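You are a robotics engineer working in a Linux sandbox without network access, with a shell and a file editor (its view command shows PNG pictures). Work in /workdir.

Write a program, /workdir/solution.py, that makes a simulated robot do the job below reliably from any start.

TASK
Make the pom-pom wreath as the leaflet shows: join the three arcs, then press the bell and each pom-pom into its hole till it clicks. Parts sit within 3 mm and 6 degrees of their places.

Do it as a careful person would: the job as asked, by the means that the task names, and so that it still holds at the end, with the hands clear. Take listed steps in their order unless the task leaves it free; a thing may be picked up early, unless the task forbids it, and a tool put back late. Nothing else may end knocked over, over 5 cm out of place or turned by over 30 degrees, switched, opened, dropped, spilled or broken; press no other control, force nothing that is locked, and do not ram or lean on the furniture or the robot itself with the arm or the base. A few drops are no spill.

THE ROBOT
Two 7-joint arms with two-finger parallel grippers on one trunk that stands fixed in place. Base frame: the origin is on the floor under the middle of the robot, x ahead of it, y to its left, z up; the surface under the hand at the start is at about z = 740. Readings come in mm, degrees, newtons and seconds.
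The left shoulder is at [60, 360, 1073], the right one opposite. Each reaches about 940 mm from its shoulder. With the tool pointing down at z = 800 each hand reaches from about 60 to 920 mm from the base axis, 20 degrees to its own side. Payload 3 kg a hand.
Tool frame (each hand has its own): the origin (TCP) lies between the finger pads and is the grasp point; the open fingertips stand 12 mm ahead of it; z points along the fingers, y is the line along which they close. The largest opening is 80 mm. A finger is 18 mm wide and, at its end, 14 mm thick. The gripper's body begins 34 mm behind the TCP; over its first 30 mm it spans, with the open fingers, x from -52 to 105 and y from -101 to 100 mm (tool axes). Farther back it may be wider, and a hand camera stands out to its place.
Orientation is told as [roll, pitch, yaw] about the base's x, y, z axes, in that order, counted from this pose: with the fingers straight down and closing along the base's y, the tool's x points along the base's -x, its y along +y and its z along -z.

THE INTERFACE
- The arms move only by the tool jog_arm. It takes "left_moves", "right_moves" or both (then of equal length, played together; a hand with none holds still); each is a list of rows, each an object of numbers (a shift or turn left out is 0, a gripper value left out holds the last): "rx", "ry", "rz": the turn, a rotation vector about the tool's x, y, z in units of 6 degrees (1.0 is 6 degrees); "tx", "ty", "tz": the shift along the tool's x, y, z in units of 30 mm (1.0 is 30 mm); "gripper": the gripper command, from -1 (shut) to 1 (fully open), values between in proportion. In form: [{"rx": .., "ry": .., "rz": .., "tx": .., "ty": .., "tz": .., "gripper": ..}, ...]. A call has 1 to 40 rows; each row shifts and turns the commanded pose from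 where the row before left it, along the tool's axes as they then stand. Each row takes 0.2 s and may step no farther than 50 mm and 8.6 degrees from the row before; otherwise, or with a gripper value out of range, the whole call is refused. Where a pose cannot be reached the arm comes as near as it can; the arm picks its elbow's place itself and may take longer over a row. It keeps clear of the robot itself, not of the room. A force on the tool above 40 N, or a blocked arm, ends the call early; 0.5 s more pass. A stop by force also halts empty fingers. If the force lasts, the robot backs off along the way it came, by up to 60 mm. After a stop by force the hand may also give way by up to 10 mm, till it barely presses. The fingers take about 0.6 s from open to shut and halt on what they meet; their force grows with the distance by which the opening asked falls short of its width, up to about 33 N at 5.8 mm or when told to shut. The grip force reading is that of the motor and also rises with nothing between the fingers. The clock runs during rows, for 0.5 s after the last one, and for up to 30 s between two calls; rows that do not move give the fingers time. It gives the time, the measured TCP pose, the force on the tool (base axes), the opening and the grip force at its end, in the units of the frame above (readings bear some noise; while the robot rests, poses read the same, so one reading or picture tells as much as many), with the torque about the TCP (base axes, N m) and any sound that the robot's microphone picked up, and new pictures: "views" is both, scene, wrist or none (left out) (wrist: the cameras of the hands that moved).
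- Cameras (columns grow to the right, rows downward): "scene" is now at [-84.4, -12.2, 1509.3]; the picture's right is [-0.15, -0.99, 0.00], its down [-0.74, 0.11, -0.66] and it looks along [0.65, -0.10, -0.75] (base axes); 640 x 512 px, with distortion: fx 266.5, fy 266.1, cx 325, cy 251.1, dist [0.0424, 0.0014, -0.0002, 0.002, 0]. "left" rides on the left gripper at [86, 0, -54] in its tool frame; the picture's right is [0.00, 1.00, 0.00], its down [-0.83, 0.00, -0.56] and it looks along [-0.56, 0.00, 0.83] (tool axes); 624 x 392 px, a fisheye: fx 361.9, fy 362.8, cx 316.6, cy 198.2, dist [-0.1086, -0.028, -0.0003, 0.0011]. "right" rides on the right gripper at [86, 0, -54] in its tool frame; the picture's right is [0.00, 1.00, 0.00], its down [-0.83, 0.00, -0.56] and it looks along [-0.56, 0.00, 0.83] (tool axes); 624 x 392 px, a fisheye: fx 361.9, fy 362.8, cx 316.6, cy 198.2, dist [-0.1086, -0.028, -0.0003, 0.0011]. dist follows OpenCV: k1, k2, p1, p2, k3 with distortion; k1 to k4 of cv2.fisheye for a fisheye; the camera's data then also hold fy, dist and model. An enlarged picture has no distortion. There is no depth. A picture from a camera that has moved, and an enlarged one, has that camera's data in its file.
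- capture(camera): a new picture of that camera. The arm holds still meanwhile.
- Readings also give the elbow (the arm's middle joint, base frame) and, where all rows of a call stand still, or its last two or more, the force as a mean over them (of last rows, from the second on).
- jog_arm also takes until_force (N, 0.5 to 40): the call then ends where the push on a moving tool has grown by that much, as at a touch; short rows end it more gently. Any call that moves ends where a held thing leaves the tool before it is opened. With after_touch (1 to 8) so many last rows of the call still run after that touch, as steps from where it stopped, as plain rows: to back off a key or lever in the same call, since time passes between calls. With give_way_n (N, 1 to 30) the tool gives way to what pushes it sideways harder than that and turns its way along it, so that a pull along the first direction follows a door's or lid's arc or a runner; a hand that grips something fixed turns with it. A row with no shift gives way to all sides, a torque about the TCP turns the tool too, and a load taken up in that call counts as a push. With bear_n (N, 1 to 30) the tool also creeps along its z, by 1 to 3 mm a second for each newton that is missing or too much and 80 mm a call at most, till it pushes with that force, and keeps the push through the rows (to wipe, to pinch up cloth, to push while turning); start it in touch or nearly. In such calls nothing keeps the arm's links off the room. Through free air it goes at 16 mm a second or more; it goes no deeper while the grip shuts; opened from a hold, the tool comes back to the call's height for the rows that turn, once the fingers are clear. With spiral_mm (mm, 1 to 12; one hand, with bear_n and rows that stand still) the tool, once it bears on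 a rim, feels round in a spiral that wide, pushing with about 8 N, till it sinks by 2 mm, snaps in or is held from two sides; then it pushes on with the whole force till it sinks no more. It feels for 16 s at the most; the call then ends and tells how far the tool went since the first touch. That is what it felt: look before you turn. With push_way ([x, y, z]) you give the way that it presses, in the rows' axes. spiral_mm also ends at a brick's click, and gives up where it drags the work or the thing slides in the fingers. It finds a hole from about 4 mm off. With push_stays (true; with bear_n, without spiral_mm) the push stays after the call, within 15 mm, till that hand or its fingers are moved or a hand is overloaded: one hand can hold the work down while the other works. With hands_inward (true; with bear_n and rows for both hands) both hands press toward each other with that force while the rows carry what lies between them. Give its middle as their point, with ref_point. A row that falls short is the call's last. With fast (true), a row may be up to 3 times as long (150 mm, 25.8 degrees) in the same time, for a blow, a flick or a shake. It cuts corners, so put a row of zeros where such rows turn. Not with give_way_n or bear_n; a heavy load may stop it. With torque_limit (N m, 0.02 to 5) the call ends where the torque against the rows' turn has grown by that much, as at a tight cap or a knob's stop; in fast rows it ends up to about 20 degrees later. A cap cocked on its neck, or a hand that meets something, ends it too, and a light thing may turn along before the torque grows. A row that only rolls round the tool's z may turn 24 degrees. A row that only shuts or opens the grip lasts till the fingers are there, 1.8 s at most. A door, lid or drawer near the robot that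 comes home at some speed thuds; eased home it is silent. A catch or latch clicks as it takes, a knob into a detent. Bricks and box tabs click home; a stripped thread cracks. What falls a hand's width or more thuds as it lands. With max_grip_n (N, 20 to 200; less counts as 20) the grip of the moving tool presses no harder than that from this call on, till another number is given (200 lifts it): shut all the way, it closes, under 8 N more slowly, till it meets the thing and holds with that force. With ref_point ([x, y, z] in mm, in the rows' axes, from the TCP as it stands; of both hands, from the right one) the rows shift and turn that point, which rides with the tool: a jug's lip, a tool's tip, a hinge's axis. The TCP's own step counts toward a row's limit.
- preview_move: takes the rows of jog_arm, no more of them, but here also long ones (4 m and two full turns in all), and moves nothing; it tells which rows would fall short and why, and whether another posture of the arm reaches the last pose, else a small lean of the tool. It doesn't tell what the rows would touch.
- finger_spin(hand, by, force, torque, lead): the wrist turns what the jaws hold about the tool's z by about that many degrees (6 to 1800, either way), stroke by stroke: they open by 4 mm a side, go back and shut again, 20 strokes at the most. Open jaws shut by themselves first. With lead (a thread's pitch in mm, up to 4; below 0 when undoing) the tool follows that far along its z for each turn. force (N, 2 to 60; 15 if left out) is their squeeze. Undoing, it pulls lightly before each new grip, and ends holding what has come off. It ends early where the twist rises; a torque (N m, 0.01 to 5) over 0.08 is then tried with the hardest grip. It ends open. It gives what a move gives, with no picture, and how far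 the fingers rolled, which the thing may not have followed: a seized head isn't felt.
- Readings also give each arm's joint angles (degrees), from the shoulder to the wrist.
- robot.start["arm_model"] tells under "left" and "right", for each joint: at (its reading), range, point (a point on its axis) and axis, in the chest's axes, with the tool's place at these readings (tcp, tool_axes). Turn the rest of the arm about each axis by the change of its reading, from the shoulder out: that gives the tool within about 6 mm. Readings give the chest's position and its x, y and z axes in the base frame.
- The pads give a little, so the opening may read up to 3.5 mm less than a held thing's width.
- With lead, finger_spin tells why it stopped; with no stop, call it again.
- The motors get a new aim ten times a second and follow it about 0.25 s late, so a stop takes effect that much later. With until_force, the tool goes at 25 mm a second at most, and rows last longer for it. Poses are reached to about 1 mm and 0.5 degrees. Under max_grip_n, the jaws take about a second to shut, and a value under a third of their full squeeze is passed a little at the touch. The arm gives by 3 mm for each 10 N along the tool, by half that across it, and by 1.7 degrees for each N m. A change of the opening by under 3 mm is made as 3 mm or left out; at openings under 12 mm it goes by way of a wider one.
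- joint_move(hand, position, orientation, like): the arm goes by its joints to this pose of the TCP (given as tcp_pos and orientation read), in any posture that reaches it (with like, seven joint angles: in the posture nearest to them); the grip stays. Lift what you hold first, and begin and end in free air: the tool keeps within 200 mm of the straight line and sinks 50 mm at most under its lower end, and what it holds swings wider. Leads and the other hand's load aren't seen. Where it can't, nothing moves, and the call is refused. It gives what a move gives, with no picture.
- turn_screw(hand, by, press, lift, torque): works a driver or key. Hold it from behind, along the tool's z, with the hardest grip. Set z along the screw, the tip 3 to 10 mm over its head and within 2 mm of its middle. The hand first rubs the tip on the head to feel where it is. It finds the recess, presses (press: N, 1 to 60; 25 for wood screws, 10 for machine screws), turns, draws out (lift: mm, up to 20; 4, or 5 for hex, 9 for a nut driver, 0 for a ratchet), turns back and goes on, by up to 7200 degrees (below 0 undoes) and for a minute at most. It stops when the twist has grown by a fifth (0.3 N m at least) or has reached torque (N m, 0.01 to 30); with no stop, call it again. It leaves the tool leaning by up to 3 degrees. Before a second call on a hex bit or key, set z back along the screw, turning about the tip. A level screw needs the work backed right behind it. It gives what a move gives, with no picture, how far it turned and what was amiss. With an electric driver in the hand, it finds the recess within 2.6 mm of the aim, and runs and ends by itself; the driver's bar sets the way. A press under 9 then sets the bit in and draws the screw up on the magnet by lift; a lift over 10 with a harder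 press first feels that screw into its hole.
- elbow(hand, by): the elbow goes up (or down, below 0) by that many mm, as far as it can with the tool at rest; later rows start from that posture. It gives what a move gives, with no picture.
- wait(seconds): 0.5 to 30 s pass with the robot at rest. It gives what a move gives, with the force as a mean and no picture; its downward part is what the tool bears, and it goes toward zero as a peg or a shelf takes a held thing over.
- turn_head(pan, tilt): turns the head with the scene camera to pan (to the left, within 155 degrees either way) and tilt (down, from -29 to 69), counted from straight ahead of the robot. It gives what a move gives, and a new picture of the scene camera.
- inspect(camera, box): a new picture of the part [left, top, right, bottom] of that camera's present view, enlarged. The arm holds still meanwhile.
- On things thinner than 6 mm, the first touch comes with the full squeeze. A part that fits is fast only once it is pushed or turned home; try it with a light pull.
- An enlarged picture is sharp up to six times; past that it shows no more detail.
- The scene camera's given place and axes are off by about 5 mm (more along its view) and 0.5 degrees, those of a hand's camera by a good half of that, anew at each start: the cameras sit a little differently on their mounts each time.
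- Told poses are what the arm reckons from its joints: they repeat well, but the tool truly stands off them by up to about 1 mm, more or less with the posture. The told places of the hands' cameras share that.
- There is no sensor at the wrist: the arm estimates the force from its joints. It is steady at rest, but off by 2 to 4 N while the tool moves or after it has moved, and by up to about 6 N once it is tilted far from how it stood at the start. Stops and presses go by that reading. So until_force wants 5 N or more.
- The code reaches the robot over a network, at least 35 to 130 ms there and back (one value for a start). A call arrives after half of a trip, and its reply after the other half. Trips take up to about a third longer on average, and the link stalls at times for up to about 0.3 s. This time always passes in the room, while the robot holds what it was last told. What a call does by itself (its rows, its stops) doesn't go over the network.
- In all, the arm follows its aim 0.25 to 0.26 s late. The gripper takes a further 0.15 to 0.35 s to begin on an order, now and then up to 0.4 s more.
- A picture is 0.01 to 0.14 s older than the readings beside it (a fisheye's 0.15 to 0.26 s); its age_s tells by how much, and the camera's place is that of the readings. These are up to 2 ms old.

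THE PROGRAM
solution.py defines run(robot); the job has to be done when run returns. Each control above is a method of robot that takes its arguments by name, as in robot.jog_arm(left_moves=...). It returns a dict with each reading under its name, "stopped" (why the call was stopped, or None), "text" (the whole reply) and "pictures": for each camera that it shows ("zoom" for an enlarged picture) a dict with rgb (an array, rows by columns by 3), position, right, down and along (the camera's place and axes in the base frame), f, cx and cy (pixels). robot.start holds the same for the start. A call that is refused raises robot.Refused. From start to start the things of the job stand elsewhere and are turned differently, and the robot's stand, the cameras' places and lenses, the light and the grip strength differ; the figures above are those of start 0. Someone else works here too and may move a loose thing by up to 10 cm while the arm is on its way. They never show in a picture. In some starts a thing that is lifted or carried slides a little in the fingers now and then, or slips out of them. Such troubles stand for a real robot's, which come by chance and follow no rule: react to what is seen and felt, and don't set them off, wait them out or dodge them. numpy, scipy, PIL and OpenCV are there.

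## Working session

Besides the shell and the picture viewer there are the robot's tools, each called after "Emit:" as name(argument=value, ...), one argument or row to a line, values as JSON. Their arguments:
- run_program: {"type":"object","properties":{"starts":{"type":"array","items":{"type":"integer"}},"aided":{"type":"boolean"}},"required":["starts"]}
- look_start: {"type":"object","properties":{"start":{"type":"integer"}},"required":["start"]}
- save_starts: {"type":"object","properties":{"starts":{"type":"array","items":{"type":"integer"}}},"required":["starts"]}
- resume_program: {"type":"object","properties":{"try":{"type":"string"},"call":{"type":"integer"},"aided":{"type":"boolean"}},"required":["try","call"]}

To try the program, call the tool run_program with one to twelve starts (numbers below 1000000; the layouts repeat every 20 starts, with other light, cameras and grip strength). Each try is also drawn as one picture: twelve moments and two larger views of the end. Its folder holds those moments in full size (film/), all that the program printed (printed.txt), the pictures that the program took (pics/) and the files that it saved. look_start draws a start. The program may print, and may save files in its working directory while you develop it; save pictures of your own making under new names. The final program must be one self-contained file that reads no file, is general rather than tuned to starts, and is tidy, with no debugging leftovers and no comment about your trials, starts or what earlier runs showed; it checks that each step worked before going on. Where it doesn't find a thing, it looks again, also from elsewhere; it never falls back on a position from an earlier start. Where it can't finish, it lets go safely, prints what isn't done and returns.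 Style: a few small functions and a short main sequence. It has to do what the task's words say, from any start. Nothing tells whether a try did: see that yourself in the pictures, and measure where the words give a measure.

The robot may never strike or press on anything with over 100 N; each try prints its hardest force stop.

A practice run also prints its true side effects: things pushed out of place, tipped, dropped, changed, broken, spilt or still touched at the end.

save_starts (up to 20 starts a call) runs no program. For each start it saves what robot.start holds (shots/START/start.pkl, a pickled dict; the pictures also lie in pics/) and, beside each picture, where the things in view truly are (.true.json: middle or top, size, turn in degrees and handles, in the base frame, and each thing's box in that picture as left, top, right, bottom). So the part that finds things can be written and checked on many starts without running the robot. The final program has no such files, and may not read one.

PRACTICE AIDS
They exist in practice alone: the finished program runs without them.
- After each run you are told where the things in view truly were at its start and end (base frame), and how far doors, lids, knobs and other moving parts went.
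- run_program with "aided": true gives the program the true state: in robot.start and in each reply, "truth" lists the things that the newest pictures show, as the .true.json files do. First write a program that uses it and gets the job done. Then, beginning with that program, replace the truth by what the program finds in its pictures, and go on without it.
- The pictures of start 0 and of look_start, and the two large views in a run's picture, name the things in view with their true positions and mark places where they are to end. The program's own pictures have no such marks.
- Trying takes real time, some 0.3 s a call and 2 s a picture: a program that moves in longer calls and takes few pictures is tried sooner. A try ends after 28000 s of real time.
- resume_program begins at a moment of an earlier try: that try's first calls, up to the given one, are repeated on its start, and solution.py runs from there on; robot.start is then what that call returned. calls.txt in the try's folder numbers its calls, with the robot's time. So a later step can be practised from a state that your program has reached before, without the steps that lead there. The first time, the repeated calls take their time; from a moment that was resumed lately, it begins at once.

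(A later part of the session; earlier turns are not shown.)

```bash
cd /workdir && cat s1_base.py s2_survey.py
```

```text
"""Make the pom-pom wreath: join the three arcs, then press in the bell and the pom-poms.

The hand cameras survey the table and are calibrated on the drilled holes. A bell or pom-pom
lies on its side, so one hand pinches its peg and the other takes the ball along the peg's
axis and presses it home. Lengths are in mm and angles in degrees, in the base frame.
"""
from contextlib import suppress
from dataclasses import dataclass, field, replace
from functools import cache, partial
from itertools import islice, product

import cv2
import numpy as np
from scipy import ndimage
from scipy.cluster.hierarchy import fclusterdata
from scipy.optimize import least_squares
from scipy.spatial.transform import Rotation

# The kit. An arc's own frame has its origin in the ring's middle and its x axis through the
# arc's middle; the tab is at +60 degrees and the socket at -60.
TABLE, ARC_TOP, BLOCK_TOP = 740.0, 752.0, 762.0
INNER, HOLE_CIRCLE, OUTER = 66.0, 88.0, 110.0
ARC_HOLES = (45, 15, -15, -45)
LOOP_ANGLE, LOOP_AT, LOOP_RADIUS = -15, 119.0, 11.0
BLOCK_SIZE = (185.0, 120.0)
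RADIUS = {"bell": 17.5, "red": 20.0, "green": 20.0, "white": 20.0}
FLUFF = 1.4  # a pom-pom looks that much bigger than it is to the fingers
NAME = {"bell": "bell", "red": "red pom-pom", "green": "green pom-pom", "white": "white pom-pom"}
COLLAR, PEG = 3.0, 12.0  # how far their ends stand out from the ball
PEG_WIDTH, SEAT_DEPTH = 5.5, PEG - COLLAR
BLUNT = 0.7  # a peg looks that much shorter than it is
# The leaflet's steps 4 to 7; the holes are counted round the ring from the one at the loop.
LEAFLET = (("bell", (0,)), ("red", (4, 8)), ("green", (2, 6, 10)), ("white", (1, 3, 5, 7, 9, 11)))

HANDS = ("left", "right")
SIDE = {"left": 1, "right": -1}
OTHER = {"left": "right", "right": "left"}
X, Y, UP = np.eye(3)


class Setback(Exception):
    """A step did not work; it may be tried again."""


# ---------------------------------------------------------------- geometry

def unit(vector):
    return vector / np.linalg.norm(vector, axis=-1, keepdims=True)


def heading(angle):
    """The level unit vector(s) at that angle from the x axis."""
    angle = np.radians(angle)
    return np.stack([np.cos(angle), np.sin(angle), np.zeros_like(angle)], -1)


def bearing(vector):
    return np.degrees(np.arctan2(vector[..., 1], vector[..., 0]))


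def elevation(vector):
    return np.degrees(np.arctan2(vector[2], np.hypot(vector[0], vector[1])))


def wrapped(angle):
    return (angle + 180) % 360 - 180


def level_distance(a, b):
    return np.linalg.norm((a - b)[..., :2], axis=-1)


def at_height(point, z):
    return np.array([point[0], point[1], z], float)


def turn(vector):
    """The rotation matrix of a rotation vector in degrees."""
    return Rotation.from_rotvec(vector, degrees=True).as_matrix()


def tool_axes(yaw, pitch=0.0, roll=0.0):
    """Axes (columns) of a tool that points down; a positive pitch raises its camera."""
    return turn(UP * yaw) @ np.diag([-1.0, 1.0, -1.0]) @ turn(Y * pitch) @ turn(X * roll)


ARC_FRAME_HOLES = HOLE_CIRCLE * heading(np.array([a + 120 * i for i in range(3) for a in ARC_HOLES]))


@dataclass
class Pose:
    at: np.ndarray
    axes: np.ndarray

    def shifted(self, shift):
        return Pose(self.at + shift, self.axes)

    def backed(self, distance):
        return self.shifted(-distance * self.axes[:, 2])

    def angle_to(self, other):
        return np.degrees(Rotation.from_matrix(self.axes.T @ other.axes).magnitude())

    def to_base(self, points):
        return self.at + points @ self.axes.T

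    def to_tool(self, points):
        return (points - self.at) @ self.axes

    def inverse(self):
        return Pose(self.to_tool(np.zeros(3)), self.axes.T)

    def __matmul__(self, other):
        return Pose(self.to_base(other.at), self.axes @ other.axes)


@dataclass(eq=False)
class Ball:
    """The bell or a pom-pom; peg is the way its peg points, once that has been seen."""
    kind: str
    at: np.ndarray
    peg: np.ndarray = field(default_factory=lambda: np.zeros(3))
    peg_is_sure: bool = False
    evidence: np.ndarray = 0.0
    sightings: list = field(default_factory=list)

    @property
    def radius(self):
        return RADIUS[self.kind]

    @property
    def tip(self):
        return self.at + self.peg * (self.radius + PEG)

    def moved_by(self, pose):
        return Ball(self.kind, pose.to_base(self.at), pose.axes @ self.peg, self.peg_is_sure)

    def outline(self, margin=0):
        return self.at + (self.radius + margin) * heading(np.arange(0, 360, 20))

    def spheres(self):
        """Middles and radii of spheres that cover the ball and its peg."""
        return [(self.at, self.radius)] + [(self.at + self.peg * (self.radius + out), 5.0) for out in (2, 8)]


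@dataclass(eq=False)
class Arc:
    """One arc, or several that are joined on at the first one's tab; only a perched one has a tilt."""
    centre: np.ndarray
    angle: float
    count: int = 1
    has_loop: bool = False
    tilt: np.ndarray = field(default_factory=lambda: np.eye(3))

    @property
    def frame(self):
        return Pose(self.centre, self.tilt @ turn(UP * self.angle))

    def is_perched(self):
        """Whether it rests on some other thing, as it may after a fall."""
        return self.count == 1 and self.holes()[:, 2].max() > ARC_TOP + 5

    def set_frame(self, frame):
        self.centre, self.angle = frame.at, float(bearing(frame.axes[:, 0]))
        self.tilt = frame.axes @ turn(-UP * self.angle)
        if not self.is_perched():
            self.centre, self.tilt = at_height(frame.at, ARC_TOP), np.eye(3)

    def next_arc(self):
        return Arc(self.centre, self.angle + 120 * self.count)

    def point(self, angle, radius=HOLE_CIRCLE):
        return self.centre + np.asarray(radius)[..., None] * heading(self.angle + np.asarray(angle)) @ self.tilt.T

    def holes(self):
        return self.point([a + 120 * i for i in range(self.count) for a in ARC_HOLES])

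    def hole(self, k):
        return self.point(LOOP_ANGLE + 30 * k)

    def outline(self):
        end = 120 * self.count - 60
        sweep = np.linspace(-60, end, 24 * self.count)
        parts = [self.point(sweep, OUTER), self.point(sweep[::-1], INNER)]
        if self.count < 3:
            parts.insert(1, self.point([end, end + 7, end + 8, end], [95, 99, 79, 81]))
            parts.append(self.point([-60, -52, -53, -60], [81, 79, 99, 95]))
        return np.vstack(parts)

    def loop(self, radius=LOOP_RADIUS):
        return self.point(LOOP_ANGLE, LOOP_AT) + radius * heading(np.arange(0, 360, 30))


# ---------------------------------------------------------------- pictures

@dataclass
class Camera:
    """What is learnt of a hand camera: how it sits off its told place, and the table's colour."""
    shift: np.ndarray = field(default_factory=lambda: np.zeros(3))
    twist: np.ndarray = field(default_factory=lambda: np.zeros(3))
    grey: np.ndarray = field(default_factory=lambda: np.ones(3))


def unclipped(rgb):
    """Brightly lit wood overexposes the red; its green and blue tell what it would have been."""
    red, green, blue = np.moveaxis(rgb + np.float32(3), -1, 0)
    return np.dstack([np.where(red > 245, np.maximum(red, green * (green / blue) ** 0.6), red), green, blue])


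class View:
    """A hand camera's picture, with the fingers that stand in it masked out."""

    def __init__(self, picture, camera, fingers=()):
        self.picture, self.camera = picture, camera
        self.told_axes = unit(np.array([picture[k] for k in ("right", "down", "along")], float))
        self.rgb = unclipped(picture["rgb"])
        self.clear = np.ones(self.rgb.shape[:2], np.uint8)
        for corners in fingers:
            cv2.fillConvexPoly(self.clear, cv2.convexHull(self.project(corners).astype(np.int32)), 0)

    @property
    def at(self):
        return self.picture["position"] + self.camera.shift @ self.told_axes

    @property
    def axes(self):
        return turn(self.camera.twist).T @ self.told_axes

    def project(self, points):
        p = self.picture
        x, y, z = np.moveaxis((points - self.at) @ self.axes.T, -1, 0)
        off = np.hypot(x, y) + 1e-9
        angle = np.minimum(np.arctan2(off, z), 1.3)
        if p.get("model") == "fisheye":
            scale = angle * np.polyval([*p["dist"][::-1], 1], angle ** 2) / off
        else:
            scale = np.tan(angle) / off
        return np.stack([p["f"] * x * scale + p["cx"], p.get("fy", p["f"]) * y * scale + p["cy"]], -1)

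    def sample(self, points):
        """The white-balanced colours at a grid of points, and which of the points are in view."""
        pixels = self.project(points).astype(np.float32)
        rgb = cv2.remap(self.rgb, pixels, None, cv2.INTER_LINEAR, borderMode=cv2.BORDER_REPLICATE)
        seen = cv2.remap(self.clear, pixels, None, cv2.INTER_NEAREST) > 0
        seen &= unit(points - self.at) @ self.axes[2] > np.cos(np.radians(58))
        return rgb / self.camera.grey.astype(np.float32), seen


def grid(middle, half, step, across=X, along=Y):
    ticks = np.arange(-half, half + step / 2, step)
    return middle + ticks[:, None, None] * across + ticks[None, :, None] * along


def disc(radius):
    ticks = np.arange(-int(radius), int(radius) + 1)
    return (np.hypot(ticks[:, None], ticks) <= radius).astype(np.uint8)


def ramp(values, low, high):
    return np.clip((values - low) / (high - low), 0, 1)


def tints(rgb):
    """How much redder than blue, and than green, each colour is."""
    logs = np.log(rgb)
    return logs[..., 0] - logs[..., 2], logs[..., 0] - logs[..., 1]


def appearance(rgb, seen):
    """Four layers: the two tints, the log brightness, and fine texture (a lone edge has little)."""
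    logs = np.log(rgb.mean(-1) + 10)
    fine = cv2.GaussianBlur(logs, (0, 0), 0.8) - cv2.GaussianBlur(logs, (0, 0), 2)
    spread = np.clip(cv2.GaussianBlur(abs(fine), (0, 0), 1.5) * 4000, 0, 255).astype(np.uint8)
    smooth = cv2.GaussianBlur(rgb, (0, 0), 0.8)
    bright = np.log(smooth[..., 1] / np.median(rgb[seen, 1]))
    return np.array([*tints(smooth), bright, cv2.medianBlur(spread, 7) / 4000], np.float32)


def is_wood(warm, red):
    return (warm > 0.27) & (red > 0.1 * warm) & (red < 0.75 * warm)


def ball_masks(layers, step):
    """Where the appearance layers look like each kind of ball."""
    warm, red, bright, rough = layers
    levels = np.clip(128 + 100 * bright, 0, 255).astype(np.uint8)
    glare = levels > cv2.medianBlur(levels, 2 * int(50 / step) + 1) + 18.0
    pale = (warm < 0.27) & (abs(red) < 0.12) & (bright > np.where(rough > 0.025, -0.7, -0.2))
    return {"bell": (warm > 0.85) & (red < 0.7) & (bright > -0.9),
            "red": (red > 1.0) & (rough > 0.008),
            "green": (red < -0.5) & (rough > 0.008),
            "white": pale & ((warm > 0.03) | glare)}


def dark_spots(rgb, seen, step):
    """Grid places (fractional indices) of the drilled holes in a picture of the wood's plane."""
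    bright = cv2.GaussianBlur(rgb[..., 0], (0, 0), 0.3 / step)
    dark = 1 - bright / cv2.morphologyEx(bright, cv2.MORPH_CLOSE, disc(5.5 / step))
    wood = is_wood(*tints(rgb)) & seen
    _, _, stats, middles = cv2.connectedComponentsWithStats(((dark > 0.25) & seen).astype(np.uint8))
    rim = heading(np.arange(0, 360, 20))[:, :2] * 5.5 / step
    reach = int(5 / step)
    ticks = np.arange(-reach, reach + 1)
    spots = []
    for (_, _, *sides, area), middle in zip(stats, middles[:, ::-1]):
        if not (14 <= area * step ** 2 <= 55 and 4 <= min(sides) * step and max(sides) * step <= 9.5):
            continue
        if ndimage.map_coordinates(wood, (middle + rim).T, order=0).mean() < 0.9:
            continue
        i, j = np.rint(middle).astype(int)
        weight = ramp(dark[i - reach:i + reach + 1, j - reach:j + reach + 1], 0.15, 0.35)
        if weight.shape == (len(ticks), len(ticks)):
            weight = weight * disc(reach)
            spots.append([i + weight.sum(1) @ ticks / weight.sum(), j + weight.sum(0) @ ticks / weight.sum()])
    return np.reshape(spots, (-1, 2))


def find_holes(view, plane):
    """The holes that a view shows, as points of a plane grid."""
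    across, along = plane[1, 0] - plane[0, 0], plane[0, 1] - plane[0, 0]
    spots = dark_spots(*view.sample(plane), np.linalg.norm(across))
    return plane[0, 0] + spots @ np.array([across, along])


# ---------------------------------------------------------------- the survey of the table

MAP_CORNER, MAP_SHAPE, CELL = np.array([160.0, -780.0, 0.0]), (450, 780), 2.0


def table_plane(z, step=CELL):
    rows, columns = (np.arange(n * CELL / step) * step for n in MAP_SHAPE)
    return MAP_CORNER + UP * z + rows[:, None, None] * X + columns[None, :, None] * Y


def to_cells(points):
    return (points - MAP_CORNER)[..., :2] / CELL


def paint(canvas, outline, value=1):
    corners = np.rint(to_cells(outline)[:, ::-1] * 16).astype(np.int32)
    return cv2.fillPoly(canvas, [corners], value, shift=4)


def learn_greys(views):
    """The table fills most of the survey: its colour is each camera's white balance."""
    plane = table_plane(TABLE, 8.0)
    for camera in {id(view.camera): view.camera for view in views}.values():
        samples = [view.sample(plane) for view in views if view.camera is camera]
        colours = np.vstack([rgb[seen] for rgb, seen in samples])
        grey = np.exp(np.median(np.log(colours / colours[:, 1:2]), axis=0))
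        camera.grey = camera.grey * grey


def calibrate(views):
    """Find how the hand cameras sit on their mounts, from holes that show in several views."""
    cameras = list({id(view.camera): view.camera for view in views}.values())
    found = [find_holes(view, table_plane((ARC_TOP + BLOCK_TOP) / 2, 1.0)) for view in views]
    points = np.vstack(found)
    if len(points) < 30:
        raise Setback("too few holes show to calibrate the cameras")
    in_view = np.repeat(np.arange(len(views)), [len(holes) for holes in found])
    groups = fclusterdata(points[:, :2], 14, "distance")
    shared = np.bincount(groups)[groups] > 1
    points, in_view = points[shared], in_view[shared]
    hole = np.unique(groups[shared], return_inverse=True)[1]
    of_camera = np.array([view.camera is cameras[1] for view in views], int)[in_view]
    told_axes = np.array([view.told_axes for view in views])[in_view]
    told_at = np.array([view.picture["position"] for view in views])[in_view]
    rays = np.array([views[v].axes @ (p - views[v].at) for v, p in zip(in_view, points)])

    def misfit(values, height_slack):
        shifts, twists, sways, holes = np.split(values.reshape(-1, 3), [2, 4, 4 + len(views)])
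        ways = Rotation.from_rotvec(twists[of_camera], degrees=True).apply(rays)
        ways = np.einsum("nji,nj->ni", told_axes, ways)
        gaps = holes[hole] - told_at - sways[in_view] - np.einsum("nji,nj->ni", told_axes, shifts[of_camera])
        misses = gaps[:, :2] - ways[:, :2] * gaps[:, 2:] / ways[:, 2:]
        heights = np.minimum(abs(holes[:, 2] - ARC_TOP), abs(holes[:, 2] - BLOCK_TOP))
        return np.concatenate([misses.ravel() / 0.2, shifts.ravel() / 4, twists.ravel() / 0.3,
                               sways.ravel() / 0.5, heights / height_slack])

    means = [points[hole == i].mean(0) for i in range(hole.max() + 1)]
    values = np.concatenate([np.zeros(3 * (4 + len(views))), np.ravel(means)])
    for height_slack in (30, 0.5):
        values = least_squares(misfit, values, loss="soft_l1", args=(height_slack,), max_nfev=40).x
    for i, camera in enumerate(cameras):
        camera.shift, camera.twist = values.reshape(-1, 3)[[i, 2 + i]]


def fuse(views, z, tint_limit):
    """The views' mean appearance on a level plane, against the table's; and where it was seen."""
    plane = table_plane(z, CELL / 2)
    total, weights = np.zeros((4,) + MAP_SHAPE), np.zeros(MAP_SHAPE)
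    for view in views:
        rgb, seen = view.sample(plane)
        layers = appearance(rgb, seen)[:, ::2, ::2]
        layers[:2] = np.clip(layers[:2], -tint_limit, tint_limit)
        nearness = (view.at[2] - z) / np.linalg.norm(plane[::2, ::2] - view.at, axis=-1)
        weight = cv2.erode(seen[::2, ::2].astype(np.uint8), disc(4)) * nearness ** 4
        total += weight * layers
        weights += weight
    mean = total / (weights + 1e-9)
    mean[:3] -= np.median(mean[:3, (weights > 0.3) & (mean[3] < 0.006)], axis=1)[:, None, None]
    return mean, weights > 0.01


def match(mask, kernel):
    return cv2.filter2D(mask.astype(np.float32), -1, kernel.astype(np.float32), borderType=cv2.BORDER_CONSTANT)


def spot_balls(layers):
    """The round patches of each kind, each with a score of up to 1."""
    for kind, mask in ball_masks(layers, CELL).items():
        core = disc((RADIUS[kind] - 4) / CELL)
        rim = disc(33 / CELL) - np.pad(disc(27 / CELL), 3)
        score = cv2.GaussianBlur(match(mask, core / core.sum()) - match(mask, rim / rim.sum()), (0, 0), 1.5)
        for cell in np.argwhere((score > 0.55) & (score == cv2.dilate(score, disc(28 / CELL)))):
            yield score[tuple(cell)], Ball(kind, at_height(MAP_CORNER[:2] + CELL * cell, 760))


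def opened(mask, radius):
    return cv2.morphologyEx(mask.astype(np.uint8), cv2.MORPH_OPEN, disc(radius / CELL)) > 0


def closed(mask, radius):
    return cv2.morphologyEx(mask.astype(np.uint8), cv2.MORPH_CLOSE, disc(radius / CELL)) > 0


def depth_in(mask):
    return CELL * cv2.distanceTransform(mask.astype(np.uint8), cv2.DIST_L2, 5)


def grown(mask, margin):
    return cv2.dilate(mask.astype(np.uint8), disc(margin / CELL)) > 0


def footprint(outlines, shape=MAP_SHAPE):
    canvas = np.zeros(shape, np.uint8)
    for outline in outlines:
        paint(canvas, outline)
    return canvas > 0


def fit_shapes(wood, hidden, outline_of, angles, least):
    """Places and angles at which a shape covers wood and has little wood round it, best first."""
    reach = int(135 / CELL)
    middle = MAP_CORNER + CELL * reach * (X + Y)
    best, best_angle = np.zeros(MAP_SHAPE), np.zeros(MAP_SHAPE)
    for angle in angles:
        inside = footprint([outline_of(middle, angle)], (2 * reach + 1,) * 2)
        border = grown(inside, 12) & ~grown(inside, 4)
        score = match(np.where(hidden, 0.8, wood), inside / inside.sum())
        score -= match(wood & ~hidden, border / border.sum())
        best_angle[score > best] = angle
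        best = np.maximum(best, score)
    taken = np.zeros(MAP_SHAPE, bool)
    peaks = np.argwhere((best > least) & (best == cv2.dilate(best, disc(3))))
    for cell in sorted(map(tuple, peaks), key=lambda cell: -best[cell]):
        place = at_height(MAP_CORNER[:2] + CELL * np.array(cell), ARC_TOP)
        inside = footprint([outline_of(place, best_angle[cell])])
        if taken[inside].mean() < 0.25:
            taken |= inside
            yield place, best_angle[cell]


def block_outline(middle, angle):
    corners = np.array([[1, 1], [1, -1], [-1, -1], [-1, 1]]) * BLOCK_SIZE / 2
    return middle + corners @ heading([angle, angle + 90])


def spot_arcs(wood, hidden, count):
    """Arcs, or runs of that many joined arcs, best first."""
    def arc_round(middle, angle):
        return Arc(middle - 35 * (3 - count) * heading(angle + 60 * (count - 1)), angle, count)

    angles = range(0, 360, 2) if count < 3 else [0]
    for fit in fit_shapes(wood, hidden, lambda *place: arc_round(*place).outline(), angles, 0.62):
        yield arc_round(*fit)


def locate_holes(views):
    """The places in space of the holes on which three or more views agree."""
    plane, heights = table_plane(BLOCK_TOP, 1.0), np.arange(ARC_TOP - 4, ARC_TOP + 55)[:, None]
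    sights = [view.at + (hole - view.at) * (view.at[2] - heights) / (view.at[2] - BLOCK_TOP)
              for view in views for hole in find_holes(view, plane)]
    agreement = [np.exp(-level_distance(np.array(sights), sight) ** 2 / 2).sum(0) for sight in sights]
    points = np.array([sight[votes.argmax()] for sight, votes in zip(sights, agreement) if votes.max() > 2.2])
    groups = fclusterdata(points, 8, "distance")
    return np.array([np.median(points[groups == group], axis=0) for group in np.unique(groups)])


def arcs_by_holes(holes):
    """The arcs, lying level or not, that fit runs of four holes."""
    pattern, runs = ARC_FRAME_HOLES[:4], [[i] for i in range(len(holes))]
    gaps, spans = (np.linalg.norm(points[:, None] - points, axis=-1) for points in (holes, pattern))
    for n in (1, 2, 3):
        runs = [run + [i] for run in runs for i in np.flatnonzero(abs(gaps[run].T - spans[n, :n]).max(1) < 2.5)]
    for points in holes[np.array(runs, int)]:
        spin, misfit = Rotation.align_vectors(points - points.mean(0), pattern - pattern.mean(0))
        if misfit < 3 and spin.apply(UP)[2] > 0.7:
            arc = Arc(points.mean(0), 0, has_loop=True)
            arc.set_frame(Pose(points.mean(0) - spin.apply(pattern.mean(0)), spin.as_matrix()))
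            yield arc


def spot_perched(views):
    """A list of the topmost arc that rests on something, if there is one."""
    perched = [arc for arc in arcs_by_holes(locate_holes(views)) if arc.is_perched()]
    return sorted(perched, key=lambda arc: arc.holes()[:, 2].mean())[-1:]


def spot_ring(scene, wood, red, hidden, balls):
    """Find the joined arcs again; the loop and the seated balls tell how they are turned."""
    def likeness(ring):
        seated = [min([20] + [level_distance(ball.at, ring.hole(k)) for ball in balls if ball.kind == kind])
                  for k, kind in scene.filled.items()]
        return (height_at(red, ring.loop(8)).mean() + 3 * height_at(wood | hidden, ring.holes()).mean()
                - sum(seated) / 40 - abs(wrapped(ring.angle - scene.ring.angle)) / 900)

    fit = next(spot_arcs(wood, hidden, scene.ring.count), scene.ring)
    turns = range(0, 360, 120 if fit.count < 3 else 1)
    return max((replace(fit, angle=fit.angle + by, has_loop=True) for by in turns), key=likeness)


def foreign_heights(foreign, paper):
    """A guess at what else stands on the table: it rises steeply inward, a leaflet from its foot."""
    rows = np.arange(MAP_SHAPE[0])[:, None]
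    behind_foot = CELL * (rows - np.maximum.accumulate(np.where(paper, 0, rows)))
    return TABLE + np.minimum(2 * np.maximum(depth_in(foreign), behind_foot) + 10 * foreign, 275)


@dataclass
class Scene:
    """What is known of the table. The ring is the hanger arc with what is joined to it so far."""
    fixed: np.ndarray = None
    blocks: list = field(default_factory=list)
    arcs: list = field(default_factory=list)
    balls: list = field(default_factory=list)
    ring: Arc = None
    site: Arc = field(default_factory=lambda: Arc(np.array([450.0, 0.0, ARC_TOP]), 0))
    filled: dict = field(default_factory=dict)
    doubted: list = field(default_factory=list)
    failed_grips: list = field(default_factory=list)

    def is_doubted(self, ball):
        """Whether a close look has found nothing where the survey shows this ball."""
        return any(other.kind == ball.kind and level_distance(other.at, ball.at) < 10 for other in self.doubted)

    def all_arcs(self):
        return self.arcs + [self.ring] * (self.ring is not None)

    def seated(self):
        return [Ball(kind, self.ring.hole(k) + UP * (RADIUS[kind] + 1), -UP) for k, kind in self.filled.items()]

    def still_loose(self, kind):
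        return len(dict(LEAFLET)[kind]) - list(self.filled.values()).count(kind)

    def wood_heights(self, without=()):
        heights = np.full(MAP_SHAPE, TABLE)
        heights[footprint(self.blocks)] = BLOCK_TOP
        for arc in self.all_arcs():
            if arc not in without:
                covered = footprint([arc.outline()] + [arc.loop()] * arc.has_loop)
                heights = np.maximum(heights, covered * arc.outline()[:, 2].max())
        return heights

    def heights(self, without=()):
        heights = np.maximum(self.fixed, self.wood_heights(without))
        for ball in self.balls + self.seated():
            if ball not in without:
                for centre, radius in ball.spheres():
                    raise_dome(heights, centre, radius)
        return heights


def raise_dome(heights, centre, radius):
    cells = np.argwhere(disc(radius / CELL + 1)) - int(radius / CELL + 1) + np.rint(to_cells(centre)).astype(int)
    cells = np.clip(cells, 0, np.array(MAP_SHAPE) - 1)
    rise = radius ** 2 - (CELL * np.linalg.norm(cells - to_cells(centre), axis=1)) ** 2
    np.maximum.at(heights, tuple(cells[rise > 0].T), centre[2] + np.sqrt(rise[rise > 0]))


def height_at(heights, points):
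    cells = np.clip(np.rint(to_cells(points)).astype(int), 0, np.array(MAP_SHAPE) - 1)
    return heights[..., cells[..., 0], cells[..., 1]]


def map_wood(scene, views, high, low, balls):
    joined = scene.ring.count if scene.ring and scene.ring.count > 1 else 0
    perched = spot_perched(views) if joined < 3 else []
    hidden = footprint([ball.outline(2) for ball in balls] + [arc.outline() for arc in perched])
    blocks = fit_shapes(closed(is_wood(*high[:2]), 4), hidden, block_outline, range(0, 180, 2), 0.74)
    scene.blocks = [block_outline(*fit) for fit in islice(blocks, 2)]
    red = low[1] > 0.35
    wood = closed(is_wood(*low[:2]) & ~red, 4) & ~footprint(scene.blocks)
    scene.ring = spot_ring(scene, wood, red & ~hidden, hidden, balls) if joined else None
    if joined:
        scene.site = scene.ring
        wood &= ~grown(footprint([scene.ring.outline()]), 2)
    level = list(islice(spot_arcs(wood, hidden, 1), 3 - joined - len(perched)))
    for arc in level:
        arc.has_loop = not joined and bool(height_at(red & ~hidden, arc.loop(8)).mean() > 0.2)
    scene.arcs = perched + level


def map_balls(scene, views, patches, busy):
    """Keep the patches that the single views bear out; near a leaflet or another kit that takes more views."""
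    under = scene.wood_heights()
    crowded = opened(closed(busy & ~grown(under > TABLE, 16), 10), 40)

    def trust(ball):
        remote = height_at(crowded, ball.at) or abs(ball.at[1]) > 590 or not 330 < ball.at[0] < 920
        return len(ball.sightings) + ball.peg_is_sure - 2 * remote

    balls = [ball for _, ball in patches if all(level_distance(ball.at, other.at) > 22 for other in scene.seated())]
    for ball in balls:
        ball.at[2] = height_at(under, ball.at) + ball.radius
        study_ball(ball, views, scene)
    balls = sorted((ball for ball in balls if trust(ball) > 0), key=lambda ball: (scene.is_doubted(ball), -trust(ball)))
    scene.balls = [ball for kind in RADIUS
                   for ball in [ball for ball in balls if ball.kind == kind][:scene.still_loose(kind)]]


def map_foreign(scene, coloured, textured, pale):
    """What is neither bare table nor of the kit; a leaflet may show by its print alone."""
    known = (scene.wood_heights() > TABLE) | footprint(ball.outline(2) for ball in scene.balls + scene.seated())
    bulky = opened(coloured & ~known, 25) | opened(closed((coloured | textured) & ~grown(known, 20), 22), 40) & ~known
    paper = ndimage.binary_fill_holes(closed(opened(closed(bulky & pale, 10), 14), 40))
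    scene.fixed = foreign_heights(bulky | opened(coloured & ~grown(known, 14), 8), paper)


def map_table(views, scene):
    """Fill the scene anew from a survey; only the record of what has been assembled is kept."""
    high, _ = fuse(views, BLOCK_TOP, 3.0)
    low, seen = fuse(views, (TABLE + ARC_TOP) / 2, 0.5)
    warm, red, bright, rough = low
    coloured = (abs(warm) > 0.09) | (abs(red) > 0.07) | (bright < -0.6) | ~seen
    patches = list(spot_balls(high))
    map_wood(scene, views, high, low, [ball for score, ball in patches if score > 0.7])
    map_balls(scene, views, patches, coloured | (rough > 0.01) | (bright > 0.45))
    map_foreign(scene, coloured, rough > 0.008, (warm < 0.3) & (bright > -0.5))
```

```bash
cd /workdir && cat s3_close.py s4_rig.py
```

```text
# ---------------------------------------------------------------- close looks

def fit_frame(view, frame, count, seated=(), reach=12.0, tilt_slack=0.3, height_slack=1.0):
    """Refine the frame of an arc, or of joined ones, by its open holes; also gives which of them show."""
    holes = ARC_FRAME_HOLES[:4 * count]
    middle = frame.to_base(holes.mean(0))
    found = find_holes(view, grid(middle, 130, 0.4, frame.axes[:, 0], frame.axes[:, 1]))
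    for ball in seated:
        found = found[level_distance(found, ball.at) > ball.radius]
    gaps = np.linalg.norm(frame.to_base(holes)[:, None] - found, axis=-1)
    shown = np.flatnonzero((gaps < reach).any(1))
    if not len(shown):
        return frame, shown
    rays = unit(found[gaps[shown].argmin(1)] - view.at)
    pivot = frame.to_base(holes[shown].mean(0))

    def moved(values):
        spin = turn(values[3:])
        return Pose(pivot + values[:3] + spin @ (frame.at - pivot), spin @ frame.axes)

    def misfit(values):
        misses = np.cross(moved(values).to_base(holes[shown]) - view.at, rays)
        return np.concatenate([misses.ravel() / 0.15, values / [5, 5, height_slack, tilt_slack, tilt_slack, 3]])

    fit = least_squares(misfit, np.zeros(6), loss="soft_l1")
    misses = np.linalg.norm(fit.fun[:-6].reshape(-1, 3), axis=1) * 0.15
    return moved(fit.x), shown[misses < 1.2]


def facing(view, middle, half, step):
    """A grid round a point that stands square to the line of sight, and the grid's axes."""
    ray = unit(middle - view.at)
    across = unit(np.cross(view.axes[1], ray))
    axes = np.array([across, np.cross(ray, across), ray])
    return grid(middle, half, step, *axes[:2]), axes


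def patch(view, middle, half):
    """The appearance round a point at one pixel a millimetre, what is in view, and the axes."""
    plane, axes = facing(view, middle, half, 0.5)
    rgb, seen = view.sample(plane)
    seen = seen[::2, ::2]
    if seen.mean() < 0.2:
        return np.zeros((4,) + seen.shape, np.float32), seen, axes
    return appearance(cv2.GaussianBlur(rgb, (0, 0), 0.7)[::2, ::2], seen), seen, axes


def peak_of(score):
    """Where a smooth score peaks, between the pixels, counted from the middle."""
    near = score > score.max() - 0.3 * (score.max() - np.median(score))
    labels = ndimage.label(near)[0]
    weight = (score - score[near].min() + 1e-6) * (labels == labels.flat[score.argmax()])
    return np.array(ndimage.center_of_mass(weight ** 2)) - len(score) // 2


def speckles(view, plane):
    """How speckled a view is on a fine grid; edges and lines count for little."""
    logs = cv2.GaussianBlur(np.log(view.sample(plane)[0].mean(-1) + 10), (0, 0), 0.6)
    return np.sqrt(abs(cv2.cornerMinEigenVal(logs, 5)))


def sight_ball(view, ball, reach):
    """The point, at the ball's distance, at which a view shows a ball of its kind; or None."""
    layers, seen, axes = patch(view, ball.at, reach + 32)
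    masks = [ball_masks(layers, 1.0)[ball.kind] & seen]
    if ball.kind == "white":  # from near by, its speckles tell it from paper
        masks.append(masks[0] & (speckles(view, facing(view, ball.at, reach + 32, 0.5)[0])[::2, ::2] > 0.014))
    core, rim = disc(ball.radius - 3), disc(30) - np.pad(disc(25), 5)
    shown = match(seen, core / core.sum())
    scores = [match(mask, core / core.sum()) / (shown + 0.01) - match(mask, rim) / (match(seen, rim) + 1)
              for mask in masks]
    score = max(((score * (shown > 0.6))[32:-32, 32:-32] for score in scores), key=np.max)
    if score.max() < 0.58:
        return None
    return centre_on_outline(view, replace(ball, at=ball.at + peak_of(score) @ axes[:2]), 5)


def centre_on_outline(view, ball, reach):
    """The point near a ball's middle round which a view shows an outline of its size."""
    layers, seen, axes = patch(view, ball.at, reach + 27)
    contrast = outline_contrast(layers, seen, ball.radius + FLUFF * (ball.kind != "bell"))
    return ball.at + peak_of(contrast[27:-27, 27:-27]) @ axes[:2]


def sight_held_ball(view, ball):
    """The point at which a view shows a ball in the other hand; there only its speckles tell a white one."""
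    if ball.kind != "white":
        return centre_on_outline(view, ball, 12)
    step = 0.5
    plane, axes = facing(view, ball.at, 39, step)
    speckle = speckles(view, plane)
    speckled = ramp(speckle / np.median(speckle[58:-58, 58:-58]), 0.3, 0.6)
    core = np.pad(disc(44), 10)
    rim = disc(54) - core
    score = match(speckled, core / core.sum() - 0.5 * rim / rim.sum())
    return ball.at + step * peak_of(score[54:-54, 54:-54]) @ axes[:2]


def outline_contrast(layers, seen, radius):
    """For each middle, how clearly a circle of that radius parts two different appearances."""
    ticks = np.arange(-26, 27)
    off, sector = np.hypot(ticks[:, None], ticks), np.arctan2(ticks[:, None], ticks) // (np.pi / 8)
    step = (off - radius) * np.exp(-(off - radius) ** 2 / 4)
    features = np.dstack([layers[0] / 0.03, layers[1] / 0.03, layers[2] / 0.3, layers[3] / 0.025])
    contrast = np.zeros(seen.shape)
    for i in range(-8, 8):
        inner, outer = (np.maximum(sign * step, 0) * (sector == i) for sign in (-1, 1))
        jump = np.linalg.norm(match(features, inner / inner.sum() - outer / outer.sum()), axis=-1)
        contrast += np.log1p(jump) * (match(~seen, inner + outer) < 0.1)
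    return contrast


def nearest_to_rays(sightings, height):
    """The point nearest to the lines of sight, drawn lightly to a likely height."""
    rows, wanted = [0.4 * UP], [[0.4 * height]]
    for origin, point, weight in sightings:
        ray = unit(point - origin)
        rows.append(weight * (np.eye(3) - np.outer(ray, ray)))
        wanted.append(rows[-1] @ origin)
    return np.linalg.lstsq(np.vstack(rows), np.concatenate(wanted), rcond=None)[0]


def spread_ways(count=1100):
    """Directions spread evenly over the sphere, but for those a resting peg cannot take."""
    rise = 1 - (2 * np.arange(count) + 1) / count
    ways = heading(np.arange(count) * 137.508) * np.sqrt(1 - rise ** 2)[:, None] + rise[:, None] * UP
    return ways[rise > -0.75]


PEG_WAYS = spread_ways()


def peg_cover(pixels, ways, radius, distance):
    """Which pixels round a ball its collar and peg cover, for each way; all in the axes of a patch."""
    side, away = np.hypot(ways[:, :1], ways[:, 1:2]) + 1e-6, ways[:, 2:]
    along, across = ways[:, :2] / side @ pixels.T, ways[:, [1, 0]] * np.float32([1, -1]) / side @ pixels.T
    covered = np.zeros(along.shape, bool)
    for root, end, half in ((radius - 1.5, radius + COLLAR, 6.8), (radius, radius + PEG, 2.9)):
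        scale = distance / (distance + end * away)
        chord = (half * scale) ** 2 - across ** 2
        bulge = np.sqrt(abs(chord)) * abs(away + end / distance * side ** 2)
        covered |= (chord > 0) & (along > root * side * scale - bulge) & (along < end * side * scale + bulge)
    return covered & ((away < 0) | (np.hypot(*pixels.T) > radius))


def peg_evidence(view, ball, wood, ways=PEG_WAYS):
    """How much of the wood colour round a ball a peg would explain, for each of the ways."""
    layers, seen, axes = patch(view, ball.at, 36)
    plane, _ = facing(view, ball.at, 36, 1.0)
    off = np.linalg.norm(plane - ball.at, axis=-1)
    behind = np.zeros(seen.shape, bool)
    for z in (TABLE + 1, ARC_TOP - 5, ARC_TOP, BLOCK_TOP):
        reach = (z - view.at[2]) / np.minimum(plane[..., 2:] - view.at[2], -1)
        behind |= height_at(wood, view.at + reach * (plane - view.at)) >= z
    masks = ball_masks(layers, 1.0)
    evidence = np.where(is_wood(*layers[:2]), ~behind | (off < ball.radius - 1), -0.7)
    evidence[(masks["red"] | masks["green"] | masks["bell"]) & (off > ball.radius + 2)] = 0
    if ball.kind == "bell":  # its rim and the haloes of its glints have the tint of wood
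        inside = off < ball.radius + 2
        brass = inside & (layers[0] > 0.95)
        glint = grown(layers[2] > np.median(layers[2][inside]) + 0.6, 3 * CELL)
        evidence[inside & (glint | (evidence > 0) & ~opened((evidence > 0) & ~brass, 2 * CELL))] = 0
        evidence[brass] = -0.7
    telling = seen & (evidence != 0) & (off < 37)
    pixels = (plane[telling] - ball.at) @ axes[:2].T
    distance = float(np.linalg.norm(ball.at - view.at))
    return peg_cover(np.float32(pixels), np.float32(ways @ axes.T), ball.radius, distance) @ evidence[telling]


def settle_peg(ball):
    """The peg's likeliest way from all evidence so far; it is sure if no other way comes close."""
    best = ball.evidence.max()
    likely = ball.evidence > best - max(0.15 * best, 6)
    near = likely & (PEG_WAYS @ PEG_WAYS[ball.evidence.argmax()] > np.cos(np.radians(16)))
    ball.peg = unit((ball.evidence[near] - ball.evidence[likely].min() + 1) @ PEG_WAYS[near])
    ball.peg_is_sure = bool(best > 20 and near.sum() >= 0.9 * likely.sum())


def add_sighting(ball, view, point, scene):
    """Add a view, which shows the ball at that point, to what is known of its place and its peg."""
    wood = scene.wood_heights()
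    weight = (330 / np.linalg.norm(point - view.at)) ** 2
    ball.sightings.append((view.at, point, weight))
    ball.at = nearest_to_rays(ball.sightings, height_at(wood, point) + ball.radius)
    seen = replace(ball, at=view.at + unit(point - view.at) * np.linalg.norm(ball.at - view.at))
    ball.evidence = ball.evidence + weight * peg_evidence(view, seen, cv2.dilate(wood, disc(2)))
    settle_peg(ball)


def crosses(sighting, view, point):
    """Whether an earlier line of sight meets a view's line to a point, and at about that point's height."""
    crossing = nearest_to_rays([(*sighting[:2], 10), (view.at, point, 10)], point[2])
    return np.linalg.norm(np.cross(crossing - view.at, unit(point - view.at))) < 1 and abs(crossing - point)[2] < 20


def observe(ball, view, scene):
    """Take in a close look at a ball, which may have moved or lie higher; tells whether it shows the ball."""
    point = sight_ball(view, ball, 30)
    if point is None:
        return False
    if np.linalg.norm(point - ball.at) > 6:
        ball.sightings = [sighting for sighting in ball.sightings if sighting[2] > 2 and crosses(sighting, view, point)]
        ball.evidence = 0.0
    add_sighting(ball, view, point, scene)
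    return True


def study_ball(ball, views, scene):
    """Refine a ball's place and find its peg, from those of the survey's nearest views that agree."""
    views = [view for view in views if view.sample(grid(ball.at, 30, 15))[1].all()]
    for view in sorted(views, key=lambda view: np.linalg.norm(view.at - ball.at))[:4]:
        point = sight_ball(view, ball, 14)
        if point is not None and (not ball.sightings or np.linalg.norm(point - ball.at) < 7):
            add_sighting(ball, view, point, scene)


def find_tip(view, ball):
    """The point at which a view shows the end of a held ball's peg against the bare table; or None."""
    step = 0.25
    plane, axes = facing(view, ball.tip, 17, step)
    rgb, seen = view.sample(plane)
    wood = is_wood(*tints(cv2.GaussianBlur(rgb, (0, 0), 1.5))) & seen
    *sideways, away = axes @ ball.peg
    outward = unit(np.array(sideways))
    pixels = grid(np.zeros(3), 7, step)[..., :2]
    along, across = pixels @ outward, pixels @ [-outward[1], outward[0]]
    off = np.hypot(np.maximum(along, 0) / max(abs(away), 0.3), across) - PEG_WIDTH / 2
    edge = off * np.exp(-off ** 2 / 2) * (along > -2.5)
    inner, outer = np.maximum(-edge, 0), np.maximum(edge, 0)
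    score = match(wood, inner / inner.sum() - outer / outer.sum())[28:-28, 28:-28]
    if score.max() < 0.6:
        return None
    return ball.tip + (peak_of(np.maximum(score, 0.7 * score.max())) * step + BLUNT * outward) @ axes[:2]


# ---------------------------------------------------------------- the robot

ROW_SHIFT, ROW_TURN, MOST_ROWS = 48.0, 8.2, 40
CAMERA_AT = np.array([86.0, 0.0, -54.0])
ELBOW_ON_TOP = [-23, -8, 0, 140, 45, 77, -135]  # the joint angles of a parked arm


def shoulder(hand):
    return np.array([60.0, 360.0 * SIDE[hand], 1073.0])


def lean_and_yaw(hand, pose):
    """The tool's lean as a rotation vector, its yaw, and the yaw at which the wrist is mid-range."""
    along = pose.axes[:, 2]
    axis = np.cross(along, UP)
    lean = axis / (np.linalg.norm(axis) + 1e-9) * np.degrees(np.arccos(np.clip(-along[2], -1, 1)))
    easiest = bearing(pose.at - shoulder(hand)) - 45 * SIDE[hand]
    yaw = bearing(-(turn(lean).T @ pose.axes)[:, 0])
    return lean, easiest + wrapped(yaw - easiest), easiest


def poses_between(hand, start, end, step=ROW_SHIFT):
    """Poses one row apart on a straight line; the yaw goes the way round that the wrist can."""
    (lean, yaw, _), (last_lean, last_yaw, _) = lean_and_yaw(hand, start), lean_and_yaw(hand, end)
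    swing = np.linalg.norm(last_lean - lean)
    angle = np.hypot(abs(last_yaw - yaw) + 0.4 * swing, swing)
    count = int(np.ceil(max(np.linalg.norm(end.at - start.at) / step, angle / ROW_TURN, 1)))
    return [Pose(start.at + share * (end.at - start.at),
                 turn(lean + share * (last_lean - lean)) @ tool_axes(yaw + share * (last_yaw - yaw)))
            for share in np.arange(1, count + 1) / count]


def row_between(start, end):
    spin = Rotation.from_matrix(start.axes.T @ end.axes).as_rotvec(degrees=True)
    return dict(zip(("tx", "ty", "tz", "rx", "ry", "rz"), map(float, [*start.to_tool(end.at) / 30, *spin / 6])))


def finger_corners(pose, opening):
    """The corners of boxes round the pad and the shank of each finger."""
    boxes = (((-2, 17), (-6, 15)), ((-2, 30), (-36, 0)))
    return [pose.to_base(np.array([[x, side * (opening / 2 + y), z] for x, y, z in product((-12, 12), *box)]))
            for side in (1, -1) for box in boxes]


class Rig:
    """Moves the hands, works the grips and takes pictures."""

    def __init__(self, robot):
        self.robot, self.state = robot, robot.start
        self.aim = {hand: self.pose(hand) for hand in HANDS}
        self.cameras = {hand: Camera() for hand in HANDS}
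        self.load = dict.fromkeys(HANDS)
        self.sounds = ""

    def pose(self, hand):
        angles = Rotation.from_euler("xyz", self.state[hand + "_orientation"], degrees=True)
        return Pose(np.array(self.state[hand + "_tcp_pos"], float), angles.as_matrix() @ tool_axes(0))

    def opening(self, hand):
        return self.state[hand + "_grip_width"]

    def push(self, hand):
        return self.state[hand + "_ft_force"][2]

    def strayed(self, hand):
        """How far the upper arm is rolled; the elbow wanders as the arm works."""
        return abs(self.state[hand + "_joint angles"][2])

    def unwind(self, hand):
        with suppress(self.robot.Refused):
            self.state = self.robot.joint_move(hand=hand, position=self.state[hand + "_tcp_pos"],
                                               orientation=self.state[hand + "_orientation"], like=ELBOW_ON_TOP)
            self.aim[hand] = self.pose(hand)

    def jog(self, rows, **options):
        try:
            self.state = self.robot.jog_arm(**{hand + "_moves": moves for hand, moves in rows.items()}, **options)
        except self.robot.Refused as refusal:
            self.aim.update({hand: self.pose(hand) for hand in rows})
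            raise Setback(f"a move was refused: {refusal}") from None
        self.sounds += "".join(line for line in self.state["text"].splitlines() if line.startswith("heard"))
        if self.state["stopped"]:
            self.aim.update({hand: self.pose(hand) for hand in rows})
        return not self.state["stopped"]

    def try_move(self, paths, opening=None, rest=0, step=ROW_SHIFT, **options):
        """Take each hand through its poses; tells whether they got there without a stop."""
        rows = {}
        for hand, path in paths.items():
            poses = [self.aim[hand]]
            for goal in path:
                poses += poses_between(hand, poses[-1], goal, step)
            rows[hand] = [row_between(*pair) for pair in zip(poses, poses[1:])]
            self.aim[hand] = poses[-1]
        for hand, width in (opening or {}).items():
            rows[hand][0]["gripper"] = width / 40 - 1
        count = max(map(len, rows.values())) + rest
        rows = {hand: moves + [{}] * (count - len(moves)) for hand, moves in rows.items()}
        return all(self.jog({hand: moves[first:first + MOST_ROWS] for hand, moves in rows.items()}, **options)
                   for first in range(0, count, MOST_ROWS))

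    def move(self, paths, **options):
        if not self.try_move(paths, **options):
            raise Setback(f"the arm was stopped: {self.state['stopped']}")
        for hand in paths:
            if np.linalg.norm(self.pose(hand).at - self.aim[hand].at) > 20:
                self.aim[hand] = self.pose(hand)
                raise Setback(f"the {hand} hand fell short")

    def grip(self, hand, opening):
        """Open or shut the fingers; gives the opening that they came to."""
        self.jog({hand: [{"gripper": opening / 40 - 1}]})
        return self.opening(hand)

    def look(self, *hands):
        """Let hands come to rest in free air and take a picture from each."""
        self.jog({hand: [{}] * 2 for hand in hands}, views="wrist")
        self.aim.update({hand: self.pose(hand) for hand in hands})
        return [View(self.state["pictures"][hand], self.cameras[hand],
                     finger_corners(self.pose(hand), self.opening(hand))) for hand in hands]
```

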